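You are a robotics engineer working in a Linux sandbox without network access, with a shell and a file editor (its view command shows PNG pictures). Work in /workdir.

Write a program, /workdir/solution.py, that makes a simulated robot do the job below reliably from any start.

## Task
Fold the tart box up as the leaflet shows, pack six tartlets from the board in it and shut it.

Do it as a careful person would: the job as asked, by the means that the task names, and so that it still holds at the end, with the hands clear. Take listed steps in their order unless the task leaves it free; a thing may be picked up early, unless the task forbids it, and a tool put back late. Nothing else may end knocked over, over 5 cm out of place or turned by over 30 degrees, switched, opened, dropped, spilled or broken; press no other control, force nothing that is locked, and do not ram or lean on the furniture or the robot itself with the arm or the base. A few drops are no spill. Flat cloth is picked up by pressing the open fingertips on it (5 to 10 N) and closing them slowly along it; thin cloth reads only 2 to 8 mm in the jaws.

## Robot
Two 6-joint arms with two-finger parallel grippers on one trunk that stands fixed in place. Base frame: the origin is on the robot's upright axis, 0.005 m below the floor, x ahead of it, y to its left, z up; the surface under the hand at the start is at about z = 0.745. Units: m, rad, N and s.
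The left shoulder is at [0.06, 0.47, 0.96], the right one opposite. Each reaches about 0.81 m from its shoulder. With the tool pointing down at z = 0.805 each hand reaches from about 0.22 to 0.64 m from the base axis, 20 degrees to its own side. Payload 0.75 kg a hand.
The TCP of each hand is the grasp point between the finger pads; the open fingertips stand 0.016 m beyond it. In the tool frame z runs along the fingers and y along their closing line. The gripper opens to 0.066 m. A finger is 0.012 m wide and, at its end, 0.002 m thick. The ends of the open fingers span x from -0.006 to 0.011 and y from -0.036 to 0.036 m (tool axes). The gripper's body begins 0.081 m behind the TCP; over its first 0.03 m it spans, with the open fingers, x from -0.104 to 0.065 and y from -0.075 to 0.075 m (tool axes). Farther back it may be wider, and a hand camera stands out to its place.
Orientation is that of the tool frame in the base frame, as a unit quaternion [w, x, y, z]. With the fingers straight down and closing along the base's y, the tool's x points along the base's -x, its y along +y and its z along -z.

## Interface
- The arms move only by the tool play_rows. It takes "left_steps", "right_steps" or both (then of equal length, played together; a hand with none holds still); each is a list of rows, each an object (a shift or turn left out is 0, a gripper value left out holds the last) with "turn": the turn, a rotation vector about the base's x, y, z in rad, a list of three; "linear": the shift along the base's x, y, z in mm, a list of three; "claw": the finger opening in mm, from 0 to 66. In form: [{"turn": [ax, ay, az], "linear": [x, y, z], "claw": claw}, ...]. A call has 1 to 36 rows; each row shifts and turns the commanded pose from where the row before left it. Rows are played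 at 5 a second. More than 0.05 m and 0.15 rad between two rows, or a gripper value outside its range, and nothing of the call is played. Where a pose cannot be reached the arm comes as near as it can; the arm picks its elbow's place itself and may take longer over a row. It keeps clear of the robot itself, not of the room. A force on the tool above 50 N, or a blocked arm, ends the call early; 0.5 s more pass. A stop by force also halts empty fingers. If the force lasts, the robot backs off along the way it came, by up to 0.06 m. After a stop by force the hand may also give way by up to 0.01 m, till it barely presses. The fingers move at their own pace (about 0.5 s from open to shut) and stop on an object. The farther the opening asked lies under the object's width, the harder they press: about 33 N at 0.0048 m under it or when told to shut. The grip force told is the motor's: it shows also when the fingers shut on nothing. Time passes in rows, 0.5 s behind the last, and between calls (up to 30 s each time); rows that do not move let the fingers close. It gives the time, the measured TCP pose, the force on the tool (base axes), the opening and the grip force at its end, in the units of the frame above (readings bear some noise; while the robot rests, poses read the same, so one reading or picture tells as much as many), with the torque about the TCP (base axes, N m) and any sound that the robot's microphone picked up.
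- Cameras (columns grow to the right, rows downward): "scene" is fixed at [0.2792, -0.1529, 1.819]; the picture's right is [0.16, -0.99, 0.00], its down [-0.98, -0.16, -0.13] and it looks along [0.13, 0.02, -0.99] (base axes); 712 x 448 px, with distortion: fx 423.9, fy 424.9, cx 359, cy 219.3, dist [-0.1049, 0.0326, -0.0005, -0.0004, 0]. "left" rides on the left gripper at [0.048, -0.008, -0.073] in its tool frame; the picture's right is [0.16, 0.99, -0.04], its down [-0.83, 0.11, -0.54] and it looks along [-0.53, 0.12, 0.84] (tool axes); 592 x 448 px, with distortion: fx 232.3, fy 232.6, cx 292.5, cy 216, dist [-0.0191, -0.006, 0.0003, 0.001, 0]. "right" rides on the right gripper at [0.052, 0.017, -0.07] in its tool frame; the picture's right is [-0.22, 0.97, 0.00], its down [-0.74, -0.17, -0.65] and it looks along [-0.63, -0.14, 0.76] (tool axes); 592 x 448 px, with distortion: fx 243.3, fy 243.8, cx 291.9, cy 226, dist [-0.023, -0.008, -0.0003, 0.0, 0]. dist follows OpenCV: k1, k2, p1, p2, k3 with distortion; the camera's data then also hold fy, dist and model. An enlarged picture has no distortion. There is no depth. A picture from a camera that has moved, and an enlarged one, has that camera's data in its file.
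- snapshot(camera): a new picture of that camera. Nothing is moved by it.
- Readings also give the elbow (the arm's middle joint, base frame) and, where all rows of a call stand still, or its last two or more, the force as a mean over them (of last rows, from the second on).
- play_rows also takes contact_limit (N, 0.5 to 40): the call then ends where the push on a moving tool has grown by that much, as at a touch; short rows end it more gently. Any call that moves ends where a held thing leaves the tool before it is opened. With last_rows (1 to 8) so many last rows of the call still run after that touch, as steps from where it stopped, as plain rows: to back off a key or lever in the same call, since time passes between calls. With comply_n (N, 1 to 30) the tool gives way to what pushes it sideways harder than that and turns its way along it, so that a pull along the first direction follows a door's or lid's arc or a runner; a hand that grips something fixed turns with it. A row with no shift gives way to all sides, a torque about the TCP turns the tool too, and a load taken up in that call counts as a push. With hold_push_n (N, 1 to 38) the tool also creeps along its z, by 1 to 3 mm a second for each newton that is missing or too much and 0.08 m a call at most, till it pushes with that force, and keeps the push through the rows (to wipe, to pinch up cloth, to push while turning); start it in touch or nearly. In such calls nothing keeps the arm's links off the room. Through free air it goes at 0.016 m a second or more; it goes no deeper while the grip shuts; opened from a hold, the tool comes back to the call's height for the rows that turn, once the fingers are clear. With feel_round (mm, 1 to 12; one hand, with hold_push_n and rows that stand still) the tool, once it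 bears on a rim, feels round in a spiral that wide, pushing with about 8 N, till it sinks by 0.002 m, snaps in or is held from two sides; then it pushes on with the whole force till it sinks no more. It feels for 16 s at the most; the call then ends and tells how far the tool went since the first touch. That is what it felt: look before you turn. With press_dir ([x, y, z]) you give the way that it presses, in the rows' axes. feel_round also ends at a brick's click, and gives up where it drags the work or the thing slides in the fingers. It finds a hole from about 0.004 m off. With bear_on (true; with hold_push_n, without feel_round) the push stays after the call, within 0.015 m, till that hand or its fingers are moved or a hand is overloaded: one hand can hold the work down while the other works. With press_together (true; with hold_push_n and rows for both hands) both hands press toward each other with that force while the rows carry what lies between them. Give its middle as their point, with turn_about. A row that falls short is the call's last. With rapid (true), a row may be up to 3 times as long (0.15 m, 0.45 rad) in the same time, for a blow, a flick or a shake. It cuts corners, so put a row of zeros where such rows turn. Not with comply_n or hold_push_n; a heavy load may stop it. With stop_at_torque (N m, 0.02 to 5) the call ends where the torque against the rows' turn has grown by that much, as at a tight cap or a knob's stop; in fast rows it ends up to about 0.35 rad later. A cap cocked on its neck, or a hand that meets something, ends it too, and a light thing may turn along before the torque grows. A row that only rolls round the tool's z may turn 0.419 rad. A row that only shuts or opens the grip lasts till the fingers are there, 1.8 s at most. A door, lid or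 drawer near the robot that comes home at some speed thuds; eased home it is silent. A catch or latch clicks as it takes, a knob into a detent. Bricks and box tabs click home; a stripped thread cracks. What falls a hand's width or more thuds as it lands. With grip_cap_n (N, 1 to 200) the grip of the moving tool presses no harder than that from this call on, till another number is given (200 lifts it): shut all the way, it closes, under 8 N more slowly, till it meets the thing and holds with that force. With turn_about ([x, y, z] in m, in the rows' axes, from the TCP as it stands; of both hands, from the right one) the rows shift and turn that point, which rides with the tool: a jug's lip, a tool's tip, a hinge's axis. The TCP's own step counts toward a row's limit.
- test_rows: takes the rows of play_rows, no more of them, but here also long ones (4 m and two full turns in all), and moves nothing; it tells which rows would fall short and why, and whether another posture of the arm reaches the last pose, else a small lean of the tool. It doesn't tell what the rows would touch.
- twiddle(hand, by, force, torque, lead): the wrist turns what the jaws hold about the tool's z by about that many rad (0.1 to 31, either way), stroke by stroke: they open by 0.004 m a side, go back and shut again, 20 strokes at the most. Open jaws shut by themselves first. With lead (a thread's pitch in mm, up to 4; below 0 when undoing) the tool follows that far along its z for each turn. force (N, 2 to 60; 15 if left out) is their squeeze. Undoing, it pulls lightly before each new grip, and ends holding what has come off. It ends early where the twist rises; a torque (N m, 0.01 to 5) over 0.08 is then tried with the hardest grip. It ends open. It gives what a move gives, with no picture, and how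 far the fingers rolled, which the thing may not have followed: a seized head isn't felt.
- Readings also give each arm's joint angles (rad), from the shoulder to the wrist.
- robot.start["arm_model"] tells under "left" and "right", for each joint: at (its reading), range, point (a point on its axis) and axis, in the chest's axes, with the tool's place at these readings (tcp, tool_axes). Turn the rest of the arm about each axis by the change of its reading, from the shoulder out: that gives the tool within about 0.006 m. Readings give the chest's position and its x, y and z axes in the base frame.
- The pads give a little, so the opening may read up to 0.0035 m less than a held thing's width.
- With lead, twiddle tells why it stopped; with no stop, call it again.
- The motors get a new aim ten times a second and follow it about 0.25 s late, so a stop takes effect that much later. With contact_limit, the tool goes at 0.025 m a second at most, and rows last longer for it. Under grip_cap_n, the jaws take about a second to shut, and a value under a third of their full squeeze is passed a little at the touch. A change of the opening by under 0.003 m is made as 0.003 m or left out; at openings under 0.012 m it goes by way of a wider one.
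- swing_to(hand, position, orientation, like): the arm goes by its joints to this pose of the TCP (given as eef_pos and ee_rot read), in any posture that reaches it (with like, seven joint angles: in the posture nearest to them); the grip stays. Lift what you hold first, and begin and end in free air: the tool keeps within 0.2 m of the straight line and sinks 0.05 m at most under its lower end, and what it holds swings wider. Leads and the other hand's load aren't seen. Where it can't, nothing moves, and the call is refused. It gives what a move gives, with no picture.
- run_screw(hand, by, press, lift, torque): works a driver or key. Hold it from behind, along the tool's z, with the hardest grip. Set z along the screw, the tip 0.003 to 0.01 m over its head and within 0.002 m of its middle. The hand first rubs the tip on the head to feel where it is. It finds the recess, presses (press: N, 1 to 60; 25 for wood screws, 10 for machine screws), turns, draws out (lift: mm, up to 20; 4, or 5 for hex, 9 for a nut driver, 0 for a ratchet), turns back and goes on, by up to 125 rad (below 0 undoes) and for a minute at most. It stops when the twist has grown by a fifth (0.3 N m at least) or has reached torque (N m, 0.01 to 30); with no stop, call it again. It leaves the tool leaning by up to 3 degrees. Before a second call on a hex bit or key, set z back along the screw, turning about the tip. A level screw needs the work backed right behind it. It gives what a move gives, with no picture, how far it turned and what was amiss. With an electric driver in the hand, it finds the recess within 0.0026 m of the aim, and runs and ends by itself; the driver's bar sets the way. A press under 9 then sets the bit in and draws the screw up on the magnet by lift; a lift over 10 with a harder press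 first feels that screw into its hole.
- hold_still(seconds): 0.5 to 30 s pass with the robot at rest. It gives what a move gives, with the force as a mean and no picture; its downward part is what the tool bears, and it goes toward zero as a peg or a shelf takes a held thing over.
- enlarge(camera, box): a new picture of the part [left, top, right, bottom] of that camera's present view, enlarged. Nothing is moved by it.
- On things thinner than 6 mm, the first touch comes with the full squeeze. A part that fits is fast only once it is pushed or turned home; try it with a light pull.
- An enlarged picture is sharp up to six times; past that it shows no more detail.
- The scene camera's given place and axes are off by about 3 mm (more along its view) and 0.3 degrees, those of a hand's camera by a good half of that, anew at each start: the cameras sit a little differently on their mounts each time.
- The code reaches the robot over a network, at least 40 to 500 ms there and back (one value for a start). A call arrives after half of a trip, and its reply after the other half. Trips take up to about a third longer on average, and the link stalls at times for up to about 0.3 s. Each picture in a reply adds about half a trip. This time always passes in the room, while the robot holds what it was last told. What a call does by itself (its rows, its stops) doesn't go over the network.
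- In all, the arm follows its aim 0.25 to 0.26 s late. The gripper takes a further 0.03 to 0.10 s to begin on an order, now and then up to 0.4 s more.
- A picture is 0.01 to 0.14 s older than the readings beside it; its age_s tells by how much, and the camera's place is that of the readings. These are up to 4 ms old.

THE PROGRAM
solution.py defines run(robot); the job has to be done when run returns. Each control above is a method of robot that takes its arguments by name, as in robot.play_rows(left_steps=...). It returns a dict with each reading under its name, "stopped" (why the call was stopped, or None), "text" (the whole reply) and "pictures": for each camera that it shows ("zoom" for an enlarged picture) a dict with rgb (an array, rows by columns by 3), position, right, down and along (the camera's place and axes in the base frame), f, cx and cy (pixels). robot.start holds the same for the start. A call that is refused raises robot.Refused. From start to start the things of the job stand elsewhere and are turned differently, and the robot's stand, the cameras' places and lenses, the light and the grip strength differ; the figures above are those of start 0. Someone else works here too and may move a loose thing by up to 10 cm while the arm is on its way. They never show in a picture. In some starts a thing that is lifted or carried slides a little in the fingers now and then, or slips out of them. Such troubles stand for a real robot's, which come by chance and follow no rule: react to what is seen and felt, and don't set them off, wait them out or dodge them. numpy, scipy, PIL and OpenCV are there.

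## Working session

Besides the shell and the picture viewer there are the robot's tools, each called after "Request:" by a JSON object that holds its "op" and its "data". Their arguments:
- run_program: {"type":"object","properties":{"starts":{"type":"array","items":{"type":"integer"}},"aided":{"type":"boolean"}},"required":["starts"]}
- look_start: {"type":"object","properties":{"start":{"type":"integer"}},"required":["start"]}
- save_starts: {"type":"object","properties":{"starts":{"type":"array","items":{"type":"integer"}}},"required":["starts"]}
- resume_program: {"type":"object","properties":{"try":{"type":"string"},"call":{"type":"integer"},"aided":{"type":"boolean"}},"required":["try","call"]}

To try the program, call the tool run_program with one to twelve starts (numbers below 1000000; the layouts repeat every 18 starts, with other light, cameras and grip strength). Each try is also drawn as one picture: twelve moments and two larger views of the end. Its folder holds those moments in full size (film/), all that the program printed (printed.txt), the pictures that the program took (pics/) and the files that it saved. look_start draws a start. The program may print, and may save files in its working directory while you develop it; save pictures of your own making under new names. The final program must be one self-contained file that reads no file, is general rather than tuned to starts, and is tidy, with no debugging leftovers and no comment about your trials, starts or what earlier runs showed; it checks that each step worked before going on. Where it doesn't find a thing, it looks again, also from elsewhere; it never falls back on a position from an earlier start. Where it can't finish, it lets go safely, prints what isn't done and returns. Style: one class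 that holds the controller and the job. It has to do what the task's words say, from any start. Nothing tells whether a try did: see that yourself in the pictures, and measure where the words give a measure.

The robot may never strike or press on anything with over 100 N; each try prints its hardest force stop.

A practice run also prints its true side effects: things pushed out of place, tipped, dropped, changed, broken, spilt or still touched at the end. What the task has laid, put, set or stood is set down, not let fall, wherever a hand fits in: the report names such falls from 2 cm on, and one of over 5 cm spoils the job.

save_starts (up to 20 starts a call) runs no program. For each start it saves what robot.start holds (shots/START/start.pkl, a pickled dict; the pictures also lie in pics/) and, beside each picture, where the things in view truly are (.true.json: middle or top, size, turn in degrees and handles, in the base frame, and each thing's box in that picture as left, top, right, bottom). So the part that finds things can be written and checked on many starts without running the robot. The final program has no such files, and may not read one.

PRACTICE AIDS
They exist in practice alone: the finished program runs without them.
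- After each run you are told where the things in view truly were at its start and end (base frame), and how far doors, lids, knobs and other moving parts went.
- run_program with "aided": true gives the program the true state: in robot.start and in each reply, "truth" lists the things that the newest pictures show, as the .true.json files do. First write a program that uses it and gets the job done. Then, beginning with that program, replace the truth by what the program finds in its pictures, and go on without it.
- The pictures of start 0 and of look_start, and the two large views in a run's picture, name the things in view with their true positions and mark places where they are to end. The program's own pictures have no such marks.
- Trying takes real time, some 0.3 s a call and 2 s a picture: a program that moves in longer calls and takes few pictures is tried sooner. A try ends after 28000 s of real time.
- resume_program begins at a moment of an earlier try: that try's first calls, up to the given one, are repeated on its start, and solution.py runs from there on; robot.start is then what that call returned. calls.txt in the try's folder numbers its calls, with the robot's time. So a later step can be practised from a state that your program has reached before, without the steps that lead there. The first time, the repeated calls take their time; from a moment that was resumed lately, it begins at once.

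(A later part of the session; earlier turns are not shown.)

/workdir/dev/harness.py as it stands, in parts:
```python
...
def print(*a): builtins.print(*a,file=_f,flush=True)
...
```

Request:
{"op": "run_program", "data": {"starts": [312,403,405,406,409,411,412,413], "aided": true}}

```text
start 312: the program ran to its end; ended at 3123 s after 1792 calls; force stops 0; side effects: tartlet broken; tartlet was let fall 5 cm into its place; tartlet was let fall 3 cm into its place; picture: runs/161_start312/film.png
truly, at the start (base frame, m): tart box middle [0.462, 0.301, 0.735], turned -6.0 degrees; tartlet middle [0.402, -0.023, 0.757], turned 88.0 degrees; tart box inside top [0.462, 0.302, 0.737], turned -6.0 degrees; tartlet middle [0.363, -0.078, 0.757], turned 148.0 degrees; tartlet middle [0.385, -0.172, 0.757], turned -105.0 degrees; tartlet middle [0.499, -0.056, 0.757], turned 116.0 degrees; tartlet middle [0.438, -0.12, 0.757], turned 15.0 degrees; tartlet middle [0.33, -0.142, 0.757], turned 54.0 degrees; tart box left front ear middle [0.332, 0.201, 0.735], turned to -0.0 degrees (shut 90.0, open 0.0); tart box front wall middle [0.451, 0.191, 0.735], turned to -0.0 degrees (shut 90.0, open 0.0); tart box wall top middle [0.449, 0.164, 0.735], turned to -0.0 degrees (shut 90.0, open 0.0); board middle [0.396, -0.104, 0.74], turned 142.0 degrees; tart box inner wall middle [0.446, 0.138, 0.735], turned to 0.0 degrees (shut 90.0, open 0.0); tart box left side middle [0.342, 0.312, 0.735], turned to 0.0 degrees (shut 90.0, open 0.0); tart box right front ear middle [0.57, 0.177, 0.735], turned to -0.0 degrees (shut 90.0, open 0.0); tart box left back ear middle [0.353, 0.422, 0.735], turned to 0.0 degrees (shut 90.0, open 0.0)
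truly, at the end (base frame, m): tart box middle [0.356, 0.129, 0.735], turned 8.0 degrees; tartlet middle [0.35, 0.167, 0.748], turned 176.0 degrees; tart box inside top [0.355, 0.13, 0.737], turned 8.0 degrees; tartlet middle [0.354, 0.104, 0.748], turned -157.0 degrees; tartlet middle [0.405, 0.173, 0.748], turned 99.0 degrees; tartlet middle [0.413, 0.109, 0.748], turned -78.0 degrees; tartlet middle [0.299, 0.143, 0.741], turned 159.0 degrees; tartlet middle [0.394, -0.101, 0.769], turned -123.0 degrees; tart box lid flap middle [0.318, 0.405, 0.842], turned to 62.2 degrees (shut 90.0, open 0.0); tart box left lid wing middle [0.239, 0.313, 0.807], turned to 93.9 degrees (shut 90.0, open 0.0); tart box lid middle [0.329, 0.33, 0.79], turned to -1.5 degrees (shut 90.0, open 0.0); tart box right lid wing middle [0.419, 0.338, 0.807], turned to 95.0 degrees (shut 90.0, open 0.0)
truly, parts that move: tart box left front ear turns from 90 (shut) to 0 (open) degrees: -0 at the start, -1 to 151 on the way, 89.6 at the end; tart box front wall turns from 90 (shut) to 0 (open) degrees: -0 at the start, -0.8 to 90.6 on the way, 89.4 at the end; tart box wall top turns from 90 (shut) to 0 (open) degrees: -0 at the start, -0.1 to 97.4 on the way, 93.9 at the end; tart box inner wall turns from 90 (shut) to 0 (open) degrees: 0 at the start, 0 to 108.9 on the way, 85.2 at the end; tart box left side turns from 90 (shut) to 0 (open) degrees: 0 at the start, 0 to 113.7 on the way, 89.6 at the end; tart box right front ear turns from 90 (shut) to 0 (open) degrees: -0 at the start, -1.9 to 152.7 on the way, 89.6 at the end; tart box left back ear turns from 90 (shut) to 0 (open) degrees: 0 at the start, -1.1 to 90.5 on the way, 87.6 at the end; tart box left lid wing turns from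 90 (shut) to 0 (open) degrees: 0 at the start, 0 to 172 on the way, 93.9 at the end

start 403: the program ran to its end; ended at 1277 s after 594 calls; force stops 0; side effects: none; picture: runs/161_start403/film.png
truly, at the start (base frame, m): tart box middle [0.356, 0.135, 0.743], turned 5.0 degrees; tartlet middle [0.381, -0.291, 0.764], turned -103.0 degrees; tart box inside top [0.356, 0.137, 0.744], turned 5.0 degrees; tartlet middle [0.534, -0.231, 0.764], turned -83.0 degrees; tartlet middle [0.431, -0.163, 0.764], turned -135.0 degrees; tartlet middle [0.375, -0.195, 0.764], turned -61.0 degrees; tartlet middle [0.47, -0.267, 0.764], turned 67.0 degrees; tartlet middle [0.526, -0.128, 0.764], turned 96.0 degrees; board middle [0.457, -0.204, 0.747], turned -71.0 degrees; tart box front wall middle [0.365, 0.025, 0.743], turned to -0.0 degrees (shut 90.0, open 0.0); tart box wall top middle [0.367, -0.001, 0.743], turned to -0.0 degrees (shut 90.0, open 0.0); tart box inner wall middle [0.369, -0.028, 0.743], turned to 0.0 degrees (shut 90.0, open 0.0); tart box left front ear middle [0.246, 0.014, 0.743], turned to -0.0 degrees (shut 90.0, open 0.0); tart box left side middle [0.236, 0.126, 0.743], turned to 0.0 degrees (shut 90.0, open 0.0); tart box right front ear middle [0.485, 0.033, 0.743], turned to -0.0 degrees (shut 90.0, open 0.0); tart box right side middle [0.476, 0.145, 0.743], turned to 0.0 degrees (shut 90.0, open 0.0)
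truly, at the end (base frame, m): tart box middle [0.369, -0.011, 0.743], turned 2.0 degrees; tart box inside top [0.369, -0.01, 0.744], turned 2.0 degrees
truly, parts that move: tart box front wall turns from 90 (shut) to 0 (open) degrees: -0 at the start, -0 to 90.5 on the way, 89.4 at the end; tart box wall top turns from 90 (shut) to 0 (open) degrees: -0 at the start, -0.2 to 98.2 on the way, 93.3 at the end; tart box inner wall turns from 90 (shut) to 0 (open) degrees: 0 at the start, 0 to 109.6 on the way, 85.8 at the end; tart box left front ear turns from 90 (shut) to 0 (open) degrees: -0 at the start, -10 to 153.3 on the way, 89.6 at the end; tart box left side turns from 90 (shut) to 0 (open) degrees: 0 at the start, 0 to 122.2 on the way, 89.6 at the end; tart box right front ear turns from 90 (shut) to 0 (open) degrees: -0 at the start, -6.1 to 143.2 on the way, 89.6 at the end; tart box right side turns from 90 (shut) to 0 (open) degrees: 0 at the start, 0 to 117.2 on the way, 89.6 at the end; tart box lid flap turns from 90 (shut) to 0 (open) degrees: 0 at the start, 0 to 133.4 on the way, 87.5 at the end

start 405: the program ran to its end; ended at 1662 s after 711 calls; force stops 0; side effects: none; picture: runs/161_start405/film.png
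truly, at the start (base frame, m): tart box middle [0.326, 0.29, 0.748], turned 47.0 degrees; tartlet middle [0.468, -0.172, 0.77], turned -65.0 degrees; tart box inside top [0.325, 0.291, 0.75], turned 47.0 degrees; tartlet middle [0.392, -0.136, 0.77], turned -102.0 degrees; tartlet middle [0.35, 0.015, 0.77], turned 51.0 degrees; tartlet middle [0.444, 0.023, 0.77], turned 145.0 degrees; tartlet middle [0.36, -0.053, 0.77], turned -118.0 degrees; tartlet middle [0.455, -0.051, 0.77], turned -67.0 degrees; tart box front wall middle [0.407, 0.214, 0.748], turned to -0.0 degrees (shut 90.0, open 0.0); tart box wall top middle [0.427, 0.196, 0.748], turned to -0.0 degrees (shut 90.0, open 0.0); tart box inner wall middle [0.446, 0.178, 0.748], turned to 0.0 degrees (shut 90.0, open 0.0); tart box right front ear middle [0.49, 0.301, 0.748], turned to -0.0 degrees (shut 90.0, open 0.0); board middle [0.42, -0.068, 0.753], turned -177.0 degrees; tart box left front ear middle [0.327, 0.125, 0.748], turned to -0.0 degrees (shut 90.0, open 0.0); tart box right side middle [0.408, 0.378, 0.748], turned to 0.0 degrees (shut 90.0, open 0.0); tart box left side middle [0.245, 0.201, 0.748], turned to 0.0 degrees (shut 90.0, open 0.0)
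truly, at the end (base frame, m): tart box middle [0.391, 0.157, 0.748], turned -2.0 degrees; tartlet middle [0.39, 0.193, 0.761], turned 95.0 degrees; tart box inside top [0.391, 0.159, 0.75], turned -2.0 degrees; tartlet middle [0.387, 0.13, 0.761], turned 53.0 degrees; tartlet middle [0.447, 0.191, 0.761], turned -90.0 degrees; tartlet middle [0.444, 0.126, 0.761], turned -39.0 degrees; tartlet middle [0.327, 0.193, 0.761], turned 152.0 degrees; tartlet middle [0.334, 0.13, 0.761], turned 9.0 degrees
truly, parts that move: tart box front wall turns from 90 (shut) to 0 (open) degrees: -0 at the start, -0.7 to 91.3 on the way, 89.4 at the end; tart box wall top turns from 90 (shut) to 0 (open) degrees: -0 at the start, -0.1 to 94.7 on the way, 93.3 at the end; tart box inner wall turns from 90 (shut) to 0 (open) degrees: 0 at the start, 0 to 110.4 on the way, 85.9 at the end; tart box right front ear turns from 90 (shut) to 0 (open) degrees: -0 at the start, -1.1 to 153.7 on the way, 89.6 at the end; tart box left front ear turns from 90 (shut) to 0 (open) degrees: -0 at the start, -2.4 to 152.8 on the way, 89.6 at the end; tart box right side turns from 90 (shut) to 0 (open) degrees: 0 at the start, 0 to 119.7 on the way, 89.5 at the end; tart box left side turns from 90 (shut) to 0 (open) degrees: 0 at the start, 0 to 115.3 on the way, 89.6 at the end; tart box right lid wing turns from 90 (shut) to 0 (open) degrees: 0 at the start, 0 to 172 on the way, 94.2 at the end

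start 406: the program ran to its end; ended at 1196 s after 553 calls; force stops 0; side effects: none; picture: runs/161_start406/film.png
truly, at the start (base frame, m): tart box middle [0.417, 0.221, 0.74], turned 24.0 degrees; tartlet middle [0.42, -0.108, 0.761], turned -101.0 degrees; tart box inside top [0.416, 0.222, 0.741], turned 24.0 degrees; tartlet middle [0.366, -0.199, 0.761], turned 80.0 degrees; tartlet middle [0.468, -0.272, 0.761], turned 156.0 degrees; tartlet middle [0.458, -0.169, 0.761], turned -38.0 degrees; tartlet middle [0.405, -0.282, 0.761], turned 84.0 degrees; tartlet middle [0.331, -0.119, 0.761], turned 34.0 degrees; board middle [0.409, -0.19, 0.744], turned -155.0 degrees; tart box left front ear middle [0.353, 0.069, 0.74], turned to -0.0 degrees (shut 90.0, open 0.0); tart box left side middle [0.307, 0.172, 0.74], turned to 0.0 degrees (shut 90.0, open 0.0); tart box front wall middle [0.462, 0.12, 0.74], turned to -0.0 degrees (shut 90.0, open 0.0); tart box wall top middle [0.473, 0.095, 0.74], turned to -0.0 degrees (shut 90.0, open 0.0); tart box inner wall middle [0.483, 0.071, 0.74], turned to 0.0 degrees (shut 90.0, open 0.0); tart box left back ear middle [0.263, 0.273, 0.74], turned to 0.0 degrees (shut 90.0, open 0.0); tart box back wall middle [0.372, 0.322, 0.74], turned to -0.0 degrees (shut 90.0, open 0.0)
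truly, at the end (base frame, m): tart box middle [0.371, 0.052, 0.74], turned 1.0 degrees; tartlet middle [0.371, 0.087, 0.752], turned 78.0 degrees; tart box inside top [0.371, 0.054, 0.741], turned 1.0 degrees; tartlet middle [0.428, 0.086, 0.752], turned -42.0 degrees
truly, parts that move: tart box left front ear turns from 90 (shut) to 0 (open) degrees: -0 at the start, -5.1 to 152.9 on the way, 89.6 at the end; tart box left side turns from 90 (shut) to 0 (open) degrees: 0 at the start, 0 to 128.1 on the way, 89.4 at the end; tart box front wall turns from 90 (shut) to 0 (open) degrees: -0 at the start, -0.9 to 90.3 on the way, 89.4 at the end; tart box wall top turns from 90 (shut) to 0 (open) degrees: -0 at the start, -0.2 to 97.4 on the way, 93 at the end; tart box inner wall turns from 90 (shut) to 0 (open) degrees: 0 at the start, 0 to 109.7 on the way, 86.1 at the end; tart box left back ear turns from 90 (shut) to 0 (open) degrees: 0 at the start, -5.2 to 91 on the way, 90.1 at the end; tart box back wall turns from 90 (shut) to 0 (open) degrees: -0 at the start, -1.8 to 90.5 on the way, 90.5 at the end; tart box lid flap turns from 90 (shut) to 0 (open) degrees: 0 at the start, 0 to 128.6 on the way, 86.9 at the end

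start 409: the program ran to its end; ended at 1550 s after 709 calls; force stops 0; side effects: none; picture: runs/161_start409/film.png
truly, at the start (base frame, m): tart box middle [0.41, 0.185, 0.734], turned 2.0 degrees; tartlet middle [0.46, -0.077, 0.755], turned -155.0 degrees; tart box inside top [0.41, 0.186, 0.736], turned 2.0 degrees; tartlet middle [0.536, -0.173, 0.755], turned 121.0 degrees; tartlet middle [0.547, -0.06, 0.755], turned 45.0 degrees; tartlet middle [0.446, -0.147, 0.755], turned -62.0 degrees; tartlet middle [0.377, -0.162, 0.755], turned -76.0 degrees; tartlet middle [0.396, -0.04, 0.755], turned -115.0 degrees; tart box left side middle [0.29, 0.18, 0.734], turned to 0.0 degrees (shut 90.0, open 0.0); tart box left front ear middle [0.294, 0.068, 0.734], turned to -0.0 degrees (shut 90.0, open 0.0); tart box front wall middle [0.414, 0.075, 0.734], turned to -0.0 degrees (shut 90.0, open 0.0); board middle [0.462, -0.109, 0.739], turned -98.0 degrees; tart box wall top middle [0.415, 0.048, 0.734], turned to -0.0 degrees (shut 90.0, open 0.0); tart box inner wall middle [0.416, 0.021, 0.734], turned to 0.0 degrees (shut 90.0, open 0.0); tart box left back ear middle [0.286, 0.29, 0.734], turned to 0.0 degrees (shut 90.0, open 0.0); tart box back wall middle [0.406, 0.295, 0.734], turned to -0.0 degrees (shut 90.0, open 0.0)
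truly, at the end (base frame, m): tart box middle [0.378, 0.089, 0.734], turned 3.0 degrees; tart box inside top [0.378, 0.091, 0.736], turned 3.0 degrees; tartlet middle [0.378, 0.059, 0.746], turned -108.0 degrees; tartlet middle [0.431, 0.126, 0.746], turned -5.0 degrees; tartlet middle [0.44, 0.059, 0.746], turned -1.0 degrees; tartlet middle [0.321, 0.12, 0.746], turned -164.0 degrees; tartlet middle [0.326, 0.058, 0.746], turned 45.0 degrees
truly, parts that move: tart box left side turns from 90 (shut) to 0 (open) degrees: 0 at the start, 0 to 116.3 on the way, 89.2 at the end; tart box left front ear turns from 90 (shut) to 0 (open) degrees: -0 at the start, -8.5 to 152.5 on the way, 89.6 at the end; tart box front wall turns from 90 (shut) to 0 (open) degrees: -0 at the start, -1.4 to 90.6 on the way, 89.4 at the end; tart box wall top turns from 90 (shut) to 0 (open) degrees: -0 at the start, -0.2 to 98 on the way, 91.3 at the end; tart box inner wall turns from 90 (shut) to 0 (open) degrees: 0 at the start, 0 to 110.1 on the way, 87.8 at the end; tart box left back ear turns from 90 (shut) to 0 (open) degrees: 0 at the start, -8.7 to 90 on the way, 90 at the end; tart box back wall turns from 90 (shut) to 0 (open) degrees: -0 at the start, -1.8 to 90.5 on the way, 90.5 at the end; tart box lid flap turns from 90 (shut) to 0 (open) degrees: 0 at the start, 0 to 117.6 on the way, 88.1 at the end

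start 411: the program ran to its end; ended at 1316 s after 608 calls; force stops 0; side effects: none; picture: runs/161_start411/film.png
truly, at the start (base frame, m): tart box middle [0.407, 0.137, 0.733], turned -8.0 degrees; tartlet middle [0.531, -0.232, 0.755], turned -52.0 degrees; tart box inside top [0.408, 0.139, 0.735], turned -8.0 degrees; tartlet middle [0.598, -0.152, 0.755], turned 95.0 degrees; tartlet middle [0.498, -0.154, 0.755], turned -68.0 degrees; tartlet middle [0.621, -0.256, 0.755], turned 143.0 degrees; tartlet middle [0.533, -0.092, 0.755], turned 136.0 degrees; tartlet middle [0.664, -0.208, 0.755], turned -11.0 degrees; tart box left front ear middle [0.273, 0.042, 0.733], turned to -0.0 degrees (shut 90.0, open 0.0); tart box left side middle [0.288, 0.154, 0.733], turned to 0.0 degrees (shut 90.0, open 0.0); tart box front wall middle [0.392, 0.028, 0.733], turned to -0.0 degrees (shut 90.0, open 0.0); tart box wall top middle [0.389, 0.001, 0.733], turned to -0.0 degrees (shut 90.0, open 0.0); tart box inner wall middle [0.385, -0.025, 0.733], turned to 0.0 degrees (shut 90.0, open 0.0); board middle [0.584, -0.193, 0.738], turned -130.0 degrees; tart box left back ear middle [0.303, 0.262, 0.733], turned to 0.0 degrees (shut 90.0, open 0.0); tart box right front ear middle [0.511, 0.01, 0.733], turned to -0.0 degrees (shut 90.0, open 0.0)
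truly, at the end (base frame, m): tart box middle [0.365, -0.054, 0.733], turned 2.0 degrees; tart box inside top [0.365, -0.053, 0.735], turned 2.0 degrees
truly, parts that move: tart box left front ear turns from 90 (shut) to 0 (open) degrees: -0 at the start, -1.1 to 151.4 on the way, 89.6 at the end; tart box left side turns from 90 (shut) to 0 (open) degrees: 0 at the start, 0 to 112.8 on the way, 89.1 at the end; tart box front wall turns from 90 (shut) to 0 (open) degrees: -0 at the start, -0 to 90.4 on the way, 89.4 at the end; tart box wall top turns from 90 (shut) to 0 (open) degrees: -0 at the start, -0.1 to 97.4 on the way, 81.9 at the end; tart box inner wall turns from 90 (shut) to 0 (open) degrees: 0 at the start, 0 to 108.8 on the way, 97.1 at the end; tart box left back ear turns from 90 (shut) to 0 (open) degrees: 0 at the start, -1.1 to 91 on the way, 90.5 at the end; tart box right front ear turns from 90 (shut) to 0 (open) degrees: -0 at the start, -1.1 to 151.3 on the way, 89.6 at the end; tart box lid flap turns from 90 (shut) to 0 (open) degrees: 0 at the start, 0 to 130.4 on the way, 86.8 at the end

start 412: the program ran to its end; ended at 1379 s after 630 calls; force stops 0; side effects: none; picture: runs/161_start412/film.png
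truly, at the start (base frame, m): tart box middle [0.372, 0.431, 0.75], turned -5.0 degrees; tartlet middle [0.435, -0.114, 0.771], turned -11.0 degrees; tart box inside top [0.372, 0.433, 0.752], turned -5.0 degrees; tartlet middle [0.513, -0.052, 0.771], turned 74.0 degrees; tartlet middle [0.328, -0.144, 0.771], turned -139.0 degrees; tartlet middle [0.299, -0.076, 0.771], turned 89.0 degrees; tartlet middle [0.463, 0.014, 0.771], turned -50.0 degrees; tartlet middle [0.399, -0.009, 0.771], turned -6.0 degrees; board middle [0.41, -0.069, 0.755], turned -65.0 degrees; tart box inner wall middle [0.358, 0.268, 0.75], turned to 0.0 degrees (shut 90.0, open 0.0); tart box wall top middle [0.36, 0.294, 0.75], turned to -0.0 degrees (shut 90.0, open 0.0); tart box front wall middle [0.362, 0.321, 0.75], turned to -0.0 degrees (shut 90.0, open 0.0); tart box left front ear middle [0.243, 0.329, 0.75], turned to -0.0 degrees (shut 90.0, open 0.0); tart box right front ear middle [0.482, 0.309, 0.75], turned to -0.0 degrees (shut 90.0, open 0.0); tart box left side middle [0.252, 0.441, 0.75], turned to 0.0 degrees (shut 90.0, open 0.0); tart box right side middle [0.491, 0.421, 0.75], turned to 0.0 degrees (shut 90.0, open 0.0)
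truly, at the end (base frame, m): tart box middle [0.357, 0.123, 0.75], turned 9.0 degrees; tartlet middle [0.349, 0.163, 0.762], turned 22.0 degrees; tart box inside top [0.357, 0.125, 0.752], turned 9.0 degrees; tartlet middle [0.362, 0.097, 0.762], turned 118.0 degrees; tartlet middle [0.406, 0.168, 0.762], turned 8.0 degrees; tartlet middle [0.414, 0.104, 0.762], turned -65.0 degrees; tartlet middle [0.293, 0.148, 0.762], turned -117.0 degrees
truly, parts that move: tart box inner wall turns from 90 (shut) to 0 (open) degrees: 0 at the start, 0 to 109.2 on the way, 86.8 at the end; tart box wall top turns from 90 (shut) to 0 (open) degrees: -0 at the start, -0.2 to 97.4 on the way, 92.3 at the end; tart box front wall turns from 90 (shut) to 0 (open) degrees: -0 at the start, -0.5 to 90.6 on the way, 89.4 at the end; tart box left front ear turns from 90 (shut) to 0 (open) degrees: -0 at the start, -1 to 153.6 on the way, 89.6 at the end; tart box right front ear turns from 90 (shut) to 0 (open) degrees: -0 at the start, -1.1 to 151 on the way, 89.6 at the end; tart box left side turns from 90 (shut) to 0 (open) degrees: 0 at the start, 0 to 122 on the way, 89.5 at the end; tart box right side turns from 90 (shut) to 0 (open) degrees: 0 at the start, 0 to 131.2 on the way, 89.4 at the end; tart box left lid wing turns from 90 (shut) to 0 (open) degrees: 0 at the start, 0 to 172 on the way, 93.3 at the end

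start 413: the program ran to its end; ended at 1455 s after 756 calls; force stops 0; side effects: none; picture: runs/161_start413/film.png
truly, at the start (base frame, m): tart box middle [0.432, 0.256, 0.732], turned 14.0 degrees; tartlet middle [0.551, 0.006, 0.753], turned -65.0 degrees; tart box inside top [0.432, 0.258, 0.734], turned 14.0 degrees; tartlet middle [0.366, -0.059, 0.753], turned -174.0 degrees; tartlet middle [0.399, -0.138, 0.753], turned -171.0 degrees; tartlet middle [0.558, -0.094, 0.753], turned 148.0 degrees; tartlet middle [0.477, -0.106, 0.753], turned -106.0 degrees; tartlet middle [0.448, -0.043, 0.753], turned 5.0 degrees; board middle [0.474, -0.059, 0.737], turned -71.0 degrees; tart box left side middle [0.316, 0.227, 0.732], turned to 0.0 degrees (shut 90.0, open 0.0); tart box left front ear middle [0.343, 0.118, 0.732], turned to -0.0 degrees (shut 90.0, open 0.0); tart box front wall middle [0.459, 0.15, 0.732], turned to -0.0 degrees (shut 90.0, open 0.0); tart box left back ear middle [0.289, 0.333, 0.732], turned to 0.0 degrees (shut 90.0, open 0.0); tart box wall top middle [0.466, 0.123, 0.732], turned to -0.0 degrees (shut 90.0, open 0.0); tart box back wall middle [0.405, 0.363, 0.732], turned to -0.0 degrees (shut 90.0, open 0.0); tart box inner wall middle [0.472, 0.098, 0.732], turned to 0.0 degrees (shut 90.0, open 0.0)
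truly, at the end (base frame, m): tart box middle [0.362, 0.108, 0.732], turned 11.0 degrees; tartlet middle [0.356, 0.143, 0.744], turned -129.0 degrees; tart box inside top [0.362, 0.11, 0.734], turned 11.0 degrees; tartlet middle [0.366, 0.081, 0.744], turned 36.0 degrees; tartlet middle [0.413, 0.154, 0.744], turned -36.0 degrees; tartlet middle [0.303, 0.133, 0.744], turned -46.0 degrees
truly, parts that move: tart box left side turns from 90 (shut) to 0 (open) degrees: 0 at the start, 0 to 111 on the way, 89 at the end; tart box left front ear turns from 90 (shut) to 0 (open) degrees: -0 at the start, -1 to 152.3 on the way, 89.6 at the end; tart box front wall turns from 90 (shut) to 0 (open) degrees: -0 at the start, -0.3 to 91.2 on the way, 89.4 at the end; tart box left back ear turns from 90 (shut) to 0 (open) degrees: 0 at the start, -1.1 to 90.7 on the way, 90.1 at the end; tart box wall top turns from 90 (shut) to 0 (open) degrees: -0 at the start, -0.1 to 97.5 on the way, 83.6 at the end; tart box back wall turns from 90 (shut) to 0 (open) degrees: -0 at the start, -1.9 to 90.5 on the way, 90.5 at the end; tart box inner wall turns from 90 (shut) to 0 (open) degrees: 0 at the start, 0 to 108.5 on the way, 95.4 at the end; tart box lid flap turns from 90 (shut) to 0 (open) degrees: 0 at the start, 0 to 118.6 on the way, 85.8 at the end
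```

```bash
cd /workdir; for d in runs/161_*; do echo "$d: $(grep -c '^rises' $d/out.txt) | $(grep -E '^(Trouble|Not done|TROUBLE|== mark shut)' $d/out.txt | cut -c1-110 | tr '\n' ';')"; grep '^rises' $d/out.txt | awk '{printf "%s ",$3}'; echo; done; echo; sed -n '/== mark back/,$p' runs/161_start312/out.txt | grep -v holds_tartlet: | cut -c1-170 | head -150
```

```text
runs/161_start312: 63 | Trouble packing the tartlets: the tartlets are not all in the box;Trouble packing the tartlets: the tartlets are not all in the box;Trouble packing the tartlets: no tartlet is in reach;Not done packed;
0.96 0.97 0.87 0.98 -0.13 0.95 0.99 -0.1 -0.1 -0.09 -0.21 -0.38 0.06 0.09 -0.06 -0.07 0.1 -0.04 0.04 0.07 -0.04 0.05 -0.06 0.15 -0.03 -0.18 -0.06 -0.07 -0.12 0.01 -0.02 -0.13 -0.03 -0.14 -0.05 0.12 0.97 0.99 -0.03 0.83 0.01 0.61 0.07 0.43 -0.06 0.63 0.6 -0.08 -0.22 0.04 0.28 0.06 0.19 -0.04 0.0 0.14 0.03 0.02 0.04 0.03 -0.09 -0.0 0.04 
runs/161_start403: 12 | == mark shut 594 t=1276;
0.99 0.99 0.98 0.98 0.94 0.96 0.96 0.96 0.97 0.98 0.97 0.97 
runs/161_start405: 15 | == mark shut 711 t=1661;
0.99 0.99 1.0 0.99 0.92 0.99 0.97 0.97 0.96 1.0 1.0 0.97 0.98 0.99 0.99 
runs/161_start406: 12 | == mark shut 553 t=1196;
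0.97 0.97 0.97 0.97 0.96 0.98 0.98 0.98 0.96 0.95 0.98 0.98 
runs/161_start409: 20 | == mark shut 709 t=1550;
0.98 0.99 0.97 0.98 0.99 0.99 -0.05 0.96 0.97 0.99 0.99 0.97 0.97 0.98 0.99 0.99 0.97 0.97 0.99 0.99 
runs/161_start411: 12 | == mark shut 608 t=1315;
0.98 0.98 0.98 0.99 0.98 0.98 0.98 0.97 0.97 0.98 0.98 0.92 
runs/161_start412: 13 | == mark shut 630 t=1378;
0.99 0.99 0.99 0.98 0.97 0.99 -0.1 0.99 0.97 0.99 0.99 0.99 0.96 
runs/161_start413: 18 | == mark shut 756 t=1455;
0.98 0.99 0.98 0.99 0.98 0.99 0.99 -0.13 0.04 -0.11 0.76 0.99 0.97 0.98 0.64 0.98 0.74 0.8 

== mark back 441 t=1064
goal packing [356.  136.    7.5] [16.]
447 look (-2 -4 -0)  231/164 box=(1 3 1) l=-2 bw=26
448 look (0 4 0) bw~26 332/38 box=0
transfer left 27 [402. -20.  12.] 7 -90 -9
offset [0.85, 1.0, 0.0, 0.0]
offset [0.83, 1.0, 1.0, 1.0]
  !! ['stopped in row 8 (left hand): the held thing left the tool; the commanded pose is now the measured one']
holds 472 True 0.43 44.1 0.2 43
rises 474 0.96 19
holds 476 True 0.45 44.3 0.6 37
rises 478 0.97 22
484 look (0 -0 0) bw~26 337/35 
transfer left 67 [363. -74.  12.] 187 -60 9
offset [0.85, 2.0, -2.0, 2.0]
offset [0.86, 2.0, -2.0, 1.0]
  !! ['stopped in row 8 (left hand): the held thing left the tool; the commanded pose is now the measured one']
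holds 502 True 0.48 43.9 0.7 45
rises 504 0.87 17
holds 506 True 0.58 43.9 0.4 33
rises 508 0.98 23
514 look (0 -0 0) bw~26 335/34 
transfer left 79 [ 331. -139.   12.] 7 -60 -36
offset [0.83, -1.0, 0.0, 1.0]
offset [0.81, -1.0, 0.0, 0.0]
  !! ['stopped in row 8 (left hand): the held thing left the tool; the commanded pose is now the measured one']
holds 530 True 0.73 44.1 0.1 45
rises 532 -0.13 17
536 look (0 -0 0) bw~26 333/37 
transfer left 79 [ 331. -141.   12.] 7 -60 -36
offset [0.84, 0.0, 0.0, 0.0]
offset [0.78, -1.0, 0.0, 0.0]
  !! ['stopped in row 7 (left hand): the held thing left the tool; the commanded pose is now the measured one']
holds 551 True 0.28 44.3 0.5 41
rises 553 0.95 17
holds 557 True 0.29 44.3 0.3 36
rises 559 0.99 25
566 look (0 0 0) bw~26 339/36 
transfer left 115 [499. -53.  12.] 7 -45 -36
offset [0.84, 0.0, 0.0, -1.0]
offset [0.81, -1.0, 1.0, 0.0]
  !! ['stopped in row 8 (left hand): the held thing left the tool; the commanded pose is now the measured one']
holds 582 True 0.43 43.9 0.8 42
rises 584 -0.1 16
588 look (-0 -0 -0) bw~26 336/42 
transfer left 96 [495. -48.  12.] 7 -60 -36
offset [0.82, 1.0, -1.0, -1.0]
offset [0.8, 0.0, 0.0, 0.0]
  !! ['stopped in row 8 (left hand): the held thing left the tool; the commanded pose is now the measured one']
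holds 603 True 0.5 44.3 0.1 41
rises 605 -0.1 19
609 look (-0 0 0) bw~26 332/44 
transfer left 95 [495. -46.  12.] 7 -45 -36
offset [0.31, -4.0, -4.0, -1.0]
617 look (0 0 0) bw~26 334/40 
transfer left 104 [461. -63.  12.] 7 -75 -36
offset [0.82, 1.0, 0.0, -1.0]
offset [0.78, 0.0, 1.0, 0.0]
  !! ['stopped in row 8 (left hand): the held thing left the tool; the commanded pose is now the measured one']
holds 637 True 0.44 44.3 0.2 40
rises 639 -0.09 20
643 look (-0 0 -0) bw~26 341/37 
transfer left 96 [462. -57.  12.] 7 -75 -36
offset [0.82, 1.0, 0.0, -1.0]
offset [0.78, 0.0, 1.0, 0.0]
  !! ['stopped in row 8 (left hand): the held thing left the tool; the commanded pose is now the measured one']
holds 658 True 0.41 44.1 0.9 40
rises 660 -0.21 21
664 look (0 0 0) bw~26 335/37 
transfer left 96 [461. -53.  12.] 7 -75 -36
offset [0.82, 0.0, 1.0, 0.0]
offset [0.78, 0.0, 1.0, 0.0]
  !! ['stopped in row 8 (left hand): the held thing left the tool; the commanded pose is now the measured one']
holds 681 True 0.4 43.9 0.9 43
rises 683 -0.38 21
687 look (0 -0 0) bw~26 333/37 
transfer left 96 [460. -54.  12.] 7 -75 -36
offset [0.82, 0.0, 1.0, 1.0]
offset [0.78, 0.0, 1.0, 0.0]
  !! ['stopped in row 8 (left hand): the held thing left the tool; the commanded pose is now the measured one']
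  !! ['stopped in row 1 (left hand): the held thing left the tool; the commanded pose is now the measured one']
holds 705 False 0.77 44.1 0.1 46
rises 707 0.06 19
711 look (-0 0 -0) bw~26 340/38 
transfer left 86 [458. -53.  12.] 7 -60 -27
offset [0.86, 0.0, 0.0, 0.0]
offset [0.82, 0.0, 0.0, 0.0]
  !! ['stopped in row 8 (left hand): the held thing left the tool; the commanded pose is now the measured one']
holds 729 True 0.38 44.1 0.3 41
rises 731 0.09 19
735 look (0 -0 -0) bw~26 338/39 
transfer left 96 [456. -56.  12.] 7 -75 -36
offset [0.83, 1.0, 1.0, 0.0]
offset [0.78, 0.0, 2.0, 0.0]
  !! ['stopped in row 8 (left hand): the held thing left the tool; the commanded pose is now the measured one']
holds 751 True 0.33 43.9 0.5 41
rises 753 -0.06 20
757 look (0 0 0) bw~26 332/38 
transfer left 85 [456. -52.  12.] 7 -60 -27
offset [0.85, 0.0, 0.0, 0.0]
offset [0.8, 0.0, 1.0, 0.0]
  !! ['stopped in row 7 (left hand): the held thing left the tool; the commanded pose is now the measured one']
holds 775 True 0.43 44.3 0.8 40
rises 777 -0.07 22
781 look (0 -0 0) bw~26 340/36 
transfer left 90 [452. -57.  12.] 7 -60 -27
offset [0.85, 0.0, 1.0, 0.0]
offset [0.84, 0.0, 1.0, 0.0]
  !! ['stopped in row 8 (left hand): the held thing left the tool; the commanded pose is now the measured one']
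holds 802 False 0.84 43.7 0.0 43
rises 804 0.1 24
808 look (-0 0 -0) bw~26 340/37 
transfer left 90 [447. -59.  12.] 7 -60 -27
offset [0.86, 0.0, 0.0, 1.0]
offset [0.82, 0.0, 0.0, 0.0]
  !! ['stopped in row 8 (left hand): the held thing left the tool; the commanded pose is now the measured one']
holds 827 False 0.81 44.1 0.1 43
rises 829 -0.04 30
833 look (-0 0 -0) bw~26 340/32 
transfer left 96 [456. -58.  12.] 7 -75 -36
offset [0.83, 1.0, 0.0, -1.0]
offset [0.79, 0.0, 1.0, 0.0]
  !! ['stopped in row 8 (left hand): the held thing left the tool; the commanded pose is now the measured one']
holds 850 True 0.31 44.3 0.0 40
rises 852 0.04 24
856 look (-0 -0 -0) bw~26 339/39 
transfer left 99 [451. -63.  12.] 7 -75 -36
offset [0.83, 1.0, 0.0, -1.0]
offset [0.77, 0.0, 2.0, 0.0]
  !! ['stopped in row 8 (left hand): the held thing left the tool; the commanded pose is now the measured one']
  !! ['stopped in row 1 (left hand): the held thing left the tool; the commanded pose is now the measured one']
holds 877 False 0.75 44.1 0.1 46
rises 879 0.07 22
883 look (0 -0 0) bw~26 336/42 
transfer left 119 [455. -69.  12.] 7 -90 -36
offset [0.81, 1.0, 1.0, 1.0]
offset [0.78, 1.0, 1.0, 0.0]
  !! ['stopped in row 8 (left hand): the held thing left the tool; the commanded pose is now the measured one']
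  !! ['stopped (left hand): the held thing left the tool; the commanded pose is now the measured one']
holds 901 True 0.28 44.1 0.8 43
rises 903 -0.04 16
907 look (-0 -0 -0) bw~26 339/40 
transfer left 107 [453. -66.  12.] 7 -75 -36
offset [0.82, 1.0, 0.0, -1.0]
offset [0.78, 0.0, 1.0, 0.0]
  !! ['stopped in row 8 (left hand): the held thing left the tool; the commanded pose is now the measured one']
holds 922 False 0.7 43.9 0.1 40
rises 924 0.05 25
928 look (-0 0 0) bw~26 337/39 
transfer left 116 [455. -68.  12.] 7 -75 -36
```

```bash
cd /workdir; python3 - <<'E'
import glob,re,collections
tab=collections.defaultdict(lambda:[0,0])
for d in sorted(glob.glob('runs/161_*')):
    t=open(d+'/out.txt').read().split('== mark back')[1]
    row=[]
    for part in re.split(r'\n(?=transfer (?:left|right))',t)[1:]:
        h=part.split('\n')[0].split(); lean=int(h[-1]); r=[float(x) for x in re.findall(r'rises \d+ (\S+)',part)]
        f=[x for x in re.findall(r'holds \d+ \S+ \S+ (\S+) (\S+)',part)]
        if not r: continue
        ok=r[-1]>.4; row.append(f'{h[1][0]}{lean}{"+" if ok else "x"}({f[0][0]}/{f[0][1]})')
        tab[('312' in d,abs(lean))][ok]+=1
    print(d[-3:],' '.join(row))
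for k in sorted(tab): print(k,'lost/held',tab[k])
E
grep RES runs/158_start312/out.txt | awk '{a[$2]=a[$2] $3} END{for(k in a)print k,a[k]}'; sed -n '/def plan_transfer/,/return None/p' src/i_pack.py | grep -n DEV; sed -n '/def effort/,/def best_ways/p' src/c_ctl.py
```

```text
312 l-9+(44.1/0.2) l9+(43.9/0.7) l-36x(44.1/0.1) l-36+(44.3/0.5) l-36x(43.9/0.8) l-36x(44.3/0.1) l-36x(44.3/0.2) l-36x(44.1/0.9) l-36x(43.9/0.9) l-36x(44.1/0.1) l-27x(44.1/0.3) l-36x(43.9/0.5) l-27x(44.3/0.8) l-27x(43.7/0.0) l-27x(44.1/0.1) l-36x(44.3/0.0) l-36x(44.1/0.1) l-36x(44.1/0.8) l-36x(43.9/0.1) l-36x(44.1/1.0) l-36x(44.1/0.8) l-36x(44.1/1.2) l-36x(44.3/0.5) l-36x(44.1/0.0) l-36x(43.7/0.0) l-36x(44.1/0.3) l-36x(44.1/1.1) l-36x(43.9/0.0) l-36x(43.9/0.9) l-36x(43.7/0.0) l-36x(44.1/0.1) l-36x(43.9/0.1) l-36x(44.1/1.2) l-36+(42.4/0.7) l36x(44.1/0.6) l36x(43.9/0.5) l0x(44.1/0.5) l0x(44.1/0.9) l0+(44.1/0.6) r-18x(43.9/1.2) r-18x(44.3/0.1) r-18x(43.7/0.0) r-18x(43.7/0.1) r-18x(43.9/0.2) r-18x(43.7/0.1) r-18x(44.5/1.0) r-18x(44.5/1.2) r-18x(44.1/0.9) r-18x(44.3/0.6) r-18x(43.5/0.1) r-18x(44.3/0.9) r-18x(43.9/0.6) r-18x(44.3/1.4) r-18x(43.9/0.1) r-18x(44.1/0.4)
403 r0+(44.4/1.1) r0+(44.2/0.5) r-18+(44.2/0.3) r0+(42.4/2.0) r0+(44.0/0.9) r0+(44.2/1.2)
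405 l0+(44.9/3.7) l0+(44.0/1.0) l9+(45.9/1.4) l-27+(43.2/4.3) l36+(45.1/2.8) r0+(45.4/2.0) l0+(43.2/2.7)
406 l-18+(43.0/3.2) r-9+(44.4/1.3) l-36+(46.2/0.9) r-27+(45.1/2.4) r-18+(44.8/2.1) r0+(44.4/1.5)
409 l9+(45.0/4.4) l-36+(43.5/5.3) r0+(45.3/3.3) l-36x(44.2/0.1) l-36+(45.8/2.1) r0+(47.5/1.0) l-9+(43.4/5.3) r0+(45.8/2.0) l-9+(45.8/2.2) r-36+(45.4/3.4)
411 r0+(43.7/0.5) r0+(44.3/0.2) r-18+(44.3/0.4) r-9+(44.0/0.1) r-18+(44.0/0.4) r-18+(44.0/0.1)
412 l0+(43.8/0.5) l-9+(43.9/0.9) l-9+(44.4/0.2) l-27x(44.2/0.0) l-27+(42.4/1.2) l36+(44.0/1.0) r-18+(44.4/1.3)
413 l9+(44.2/1.0) l-27+(44.2/1.4) l-36+(44.2/0.9) l-36x(42.6/0.0) l-36x(44.2/0.1) l-36x(44.6/0.0) l-36+(44.2/1.3) r0+(44.6/1.3) l-9+(43.9/0.5) r-18+(44.2/0.7)
(False, 0) lost/held [0, 17]
(False, 9) lost/held [0, 10]
(False, 18) lost/held [0, 8]
(False, 27) lost/held [1, 4]
(False, 36) lost/held [4, 8]
(True, 0) lost/held [2, 1]
(True, 9) lost/held [0, 2]
(True, 18) lost/held [16, 0]
(True, 27) lost/held [4, 0]
(True, 36) lost/held [28, 2]
10.5 111111010000
5 111110100000
13.5 000101011100
26:                print("transfer", hand, round(total), tartlets[k], round(yaw), twist, lean)  # DEV
    def effort(self, hand, way):
        """How awkward a way is: out of reach, near the arm's limits, much leaning, or much turning of the wrist."""
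        shortfall = max(self.shortfall(hand, point) for point in way)
        if shortfall == BEYOND_REACH:
            return 20 * BEYOND_REACH
        swings = abs(np.diff([self.motors(hand)] + [self.joints(hand, point["tcp"], point["axes"]) for point in way], axis=0))
        if (swings[1:] > 1.5).any():
            return 10 * BEYOND_REACH
        tight = (not all(self.can_reach(hand, point) for point in way)) + np.interp(min(map(self.headroom, way)), (5, 14), (2, 0))
        lean = sum(np.hypot(*point["axes"][:2, 2]) for point in (way[0], way[-1]))
        return 100 * bool(shortfall) + 20 * (shortfall + tight + lean) + 3 * swings[0].max()

    def best_ways(self, then_left=(), **choices):
```

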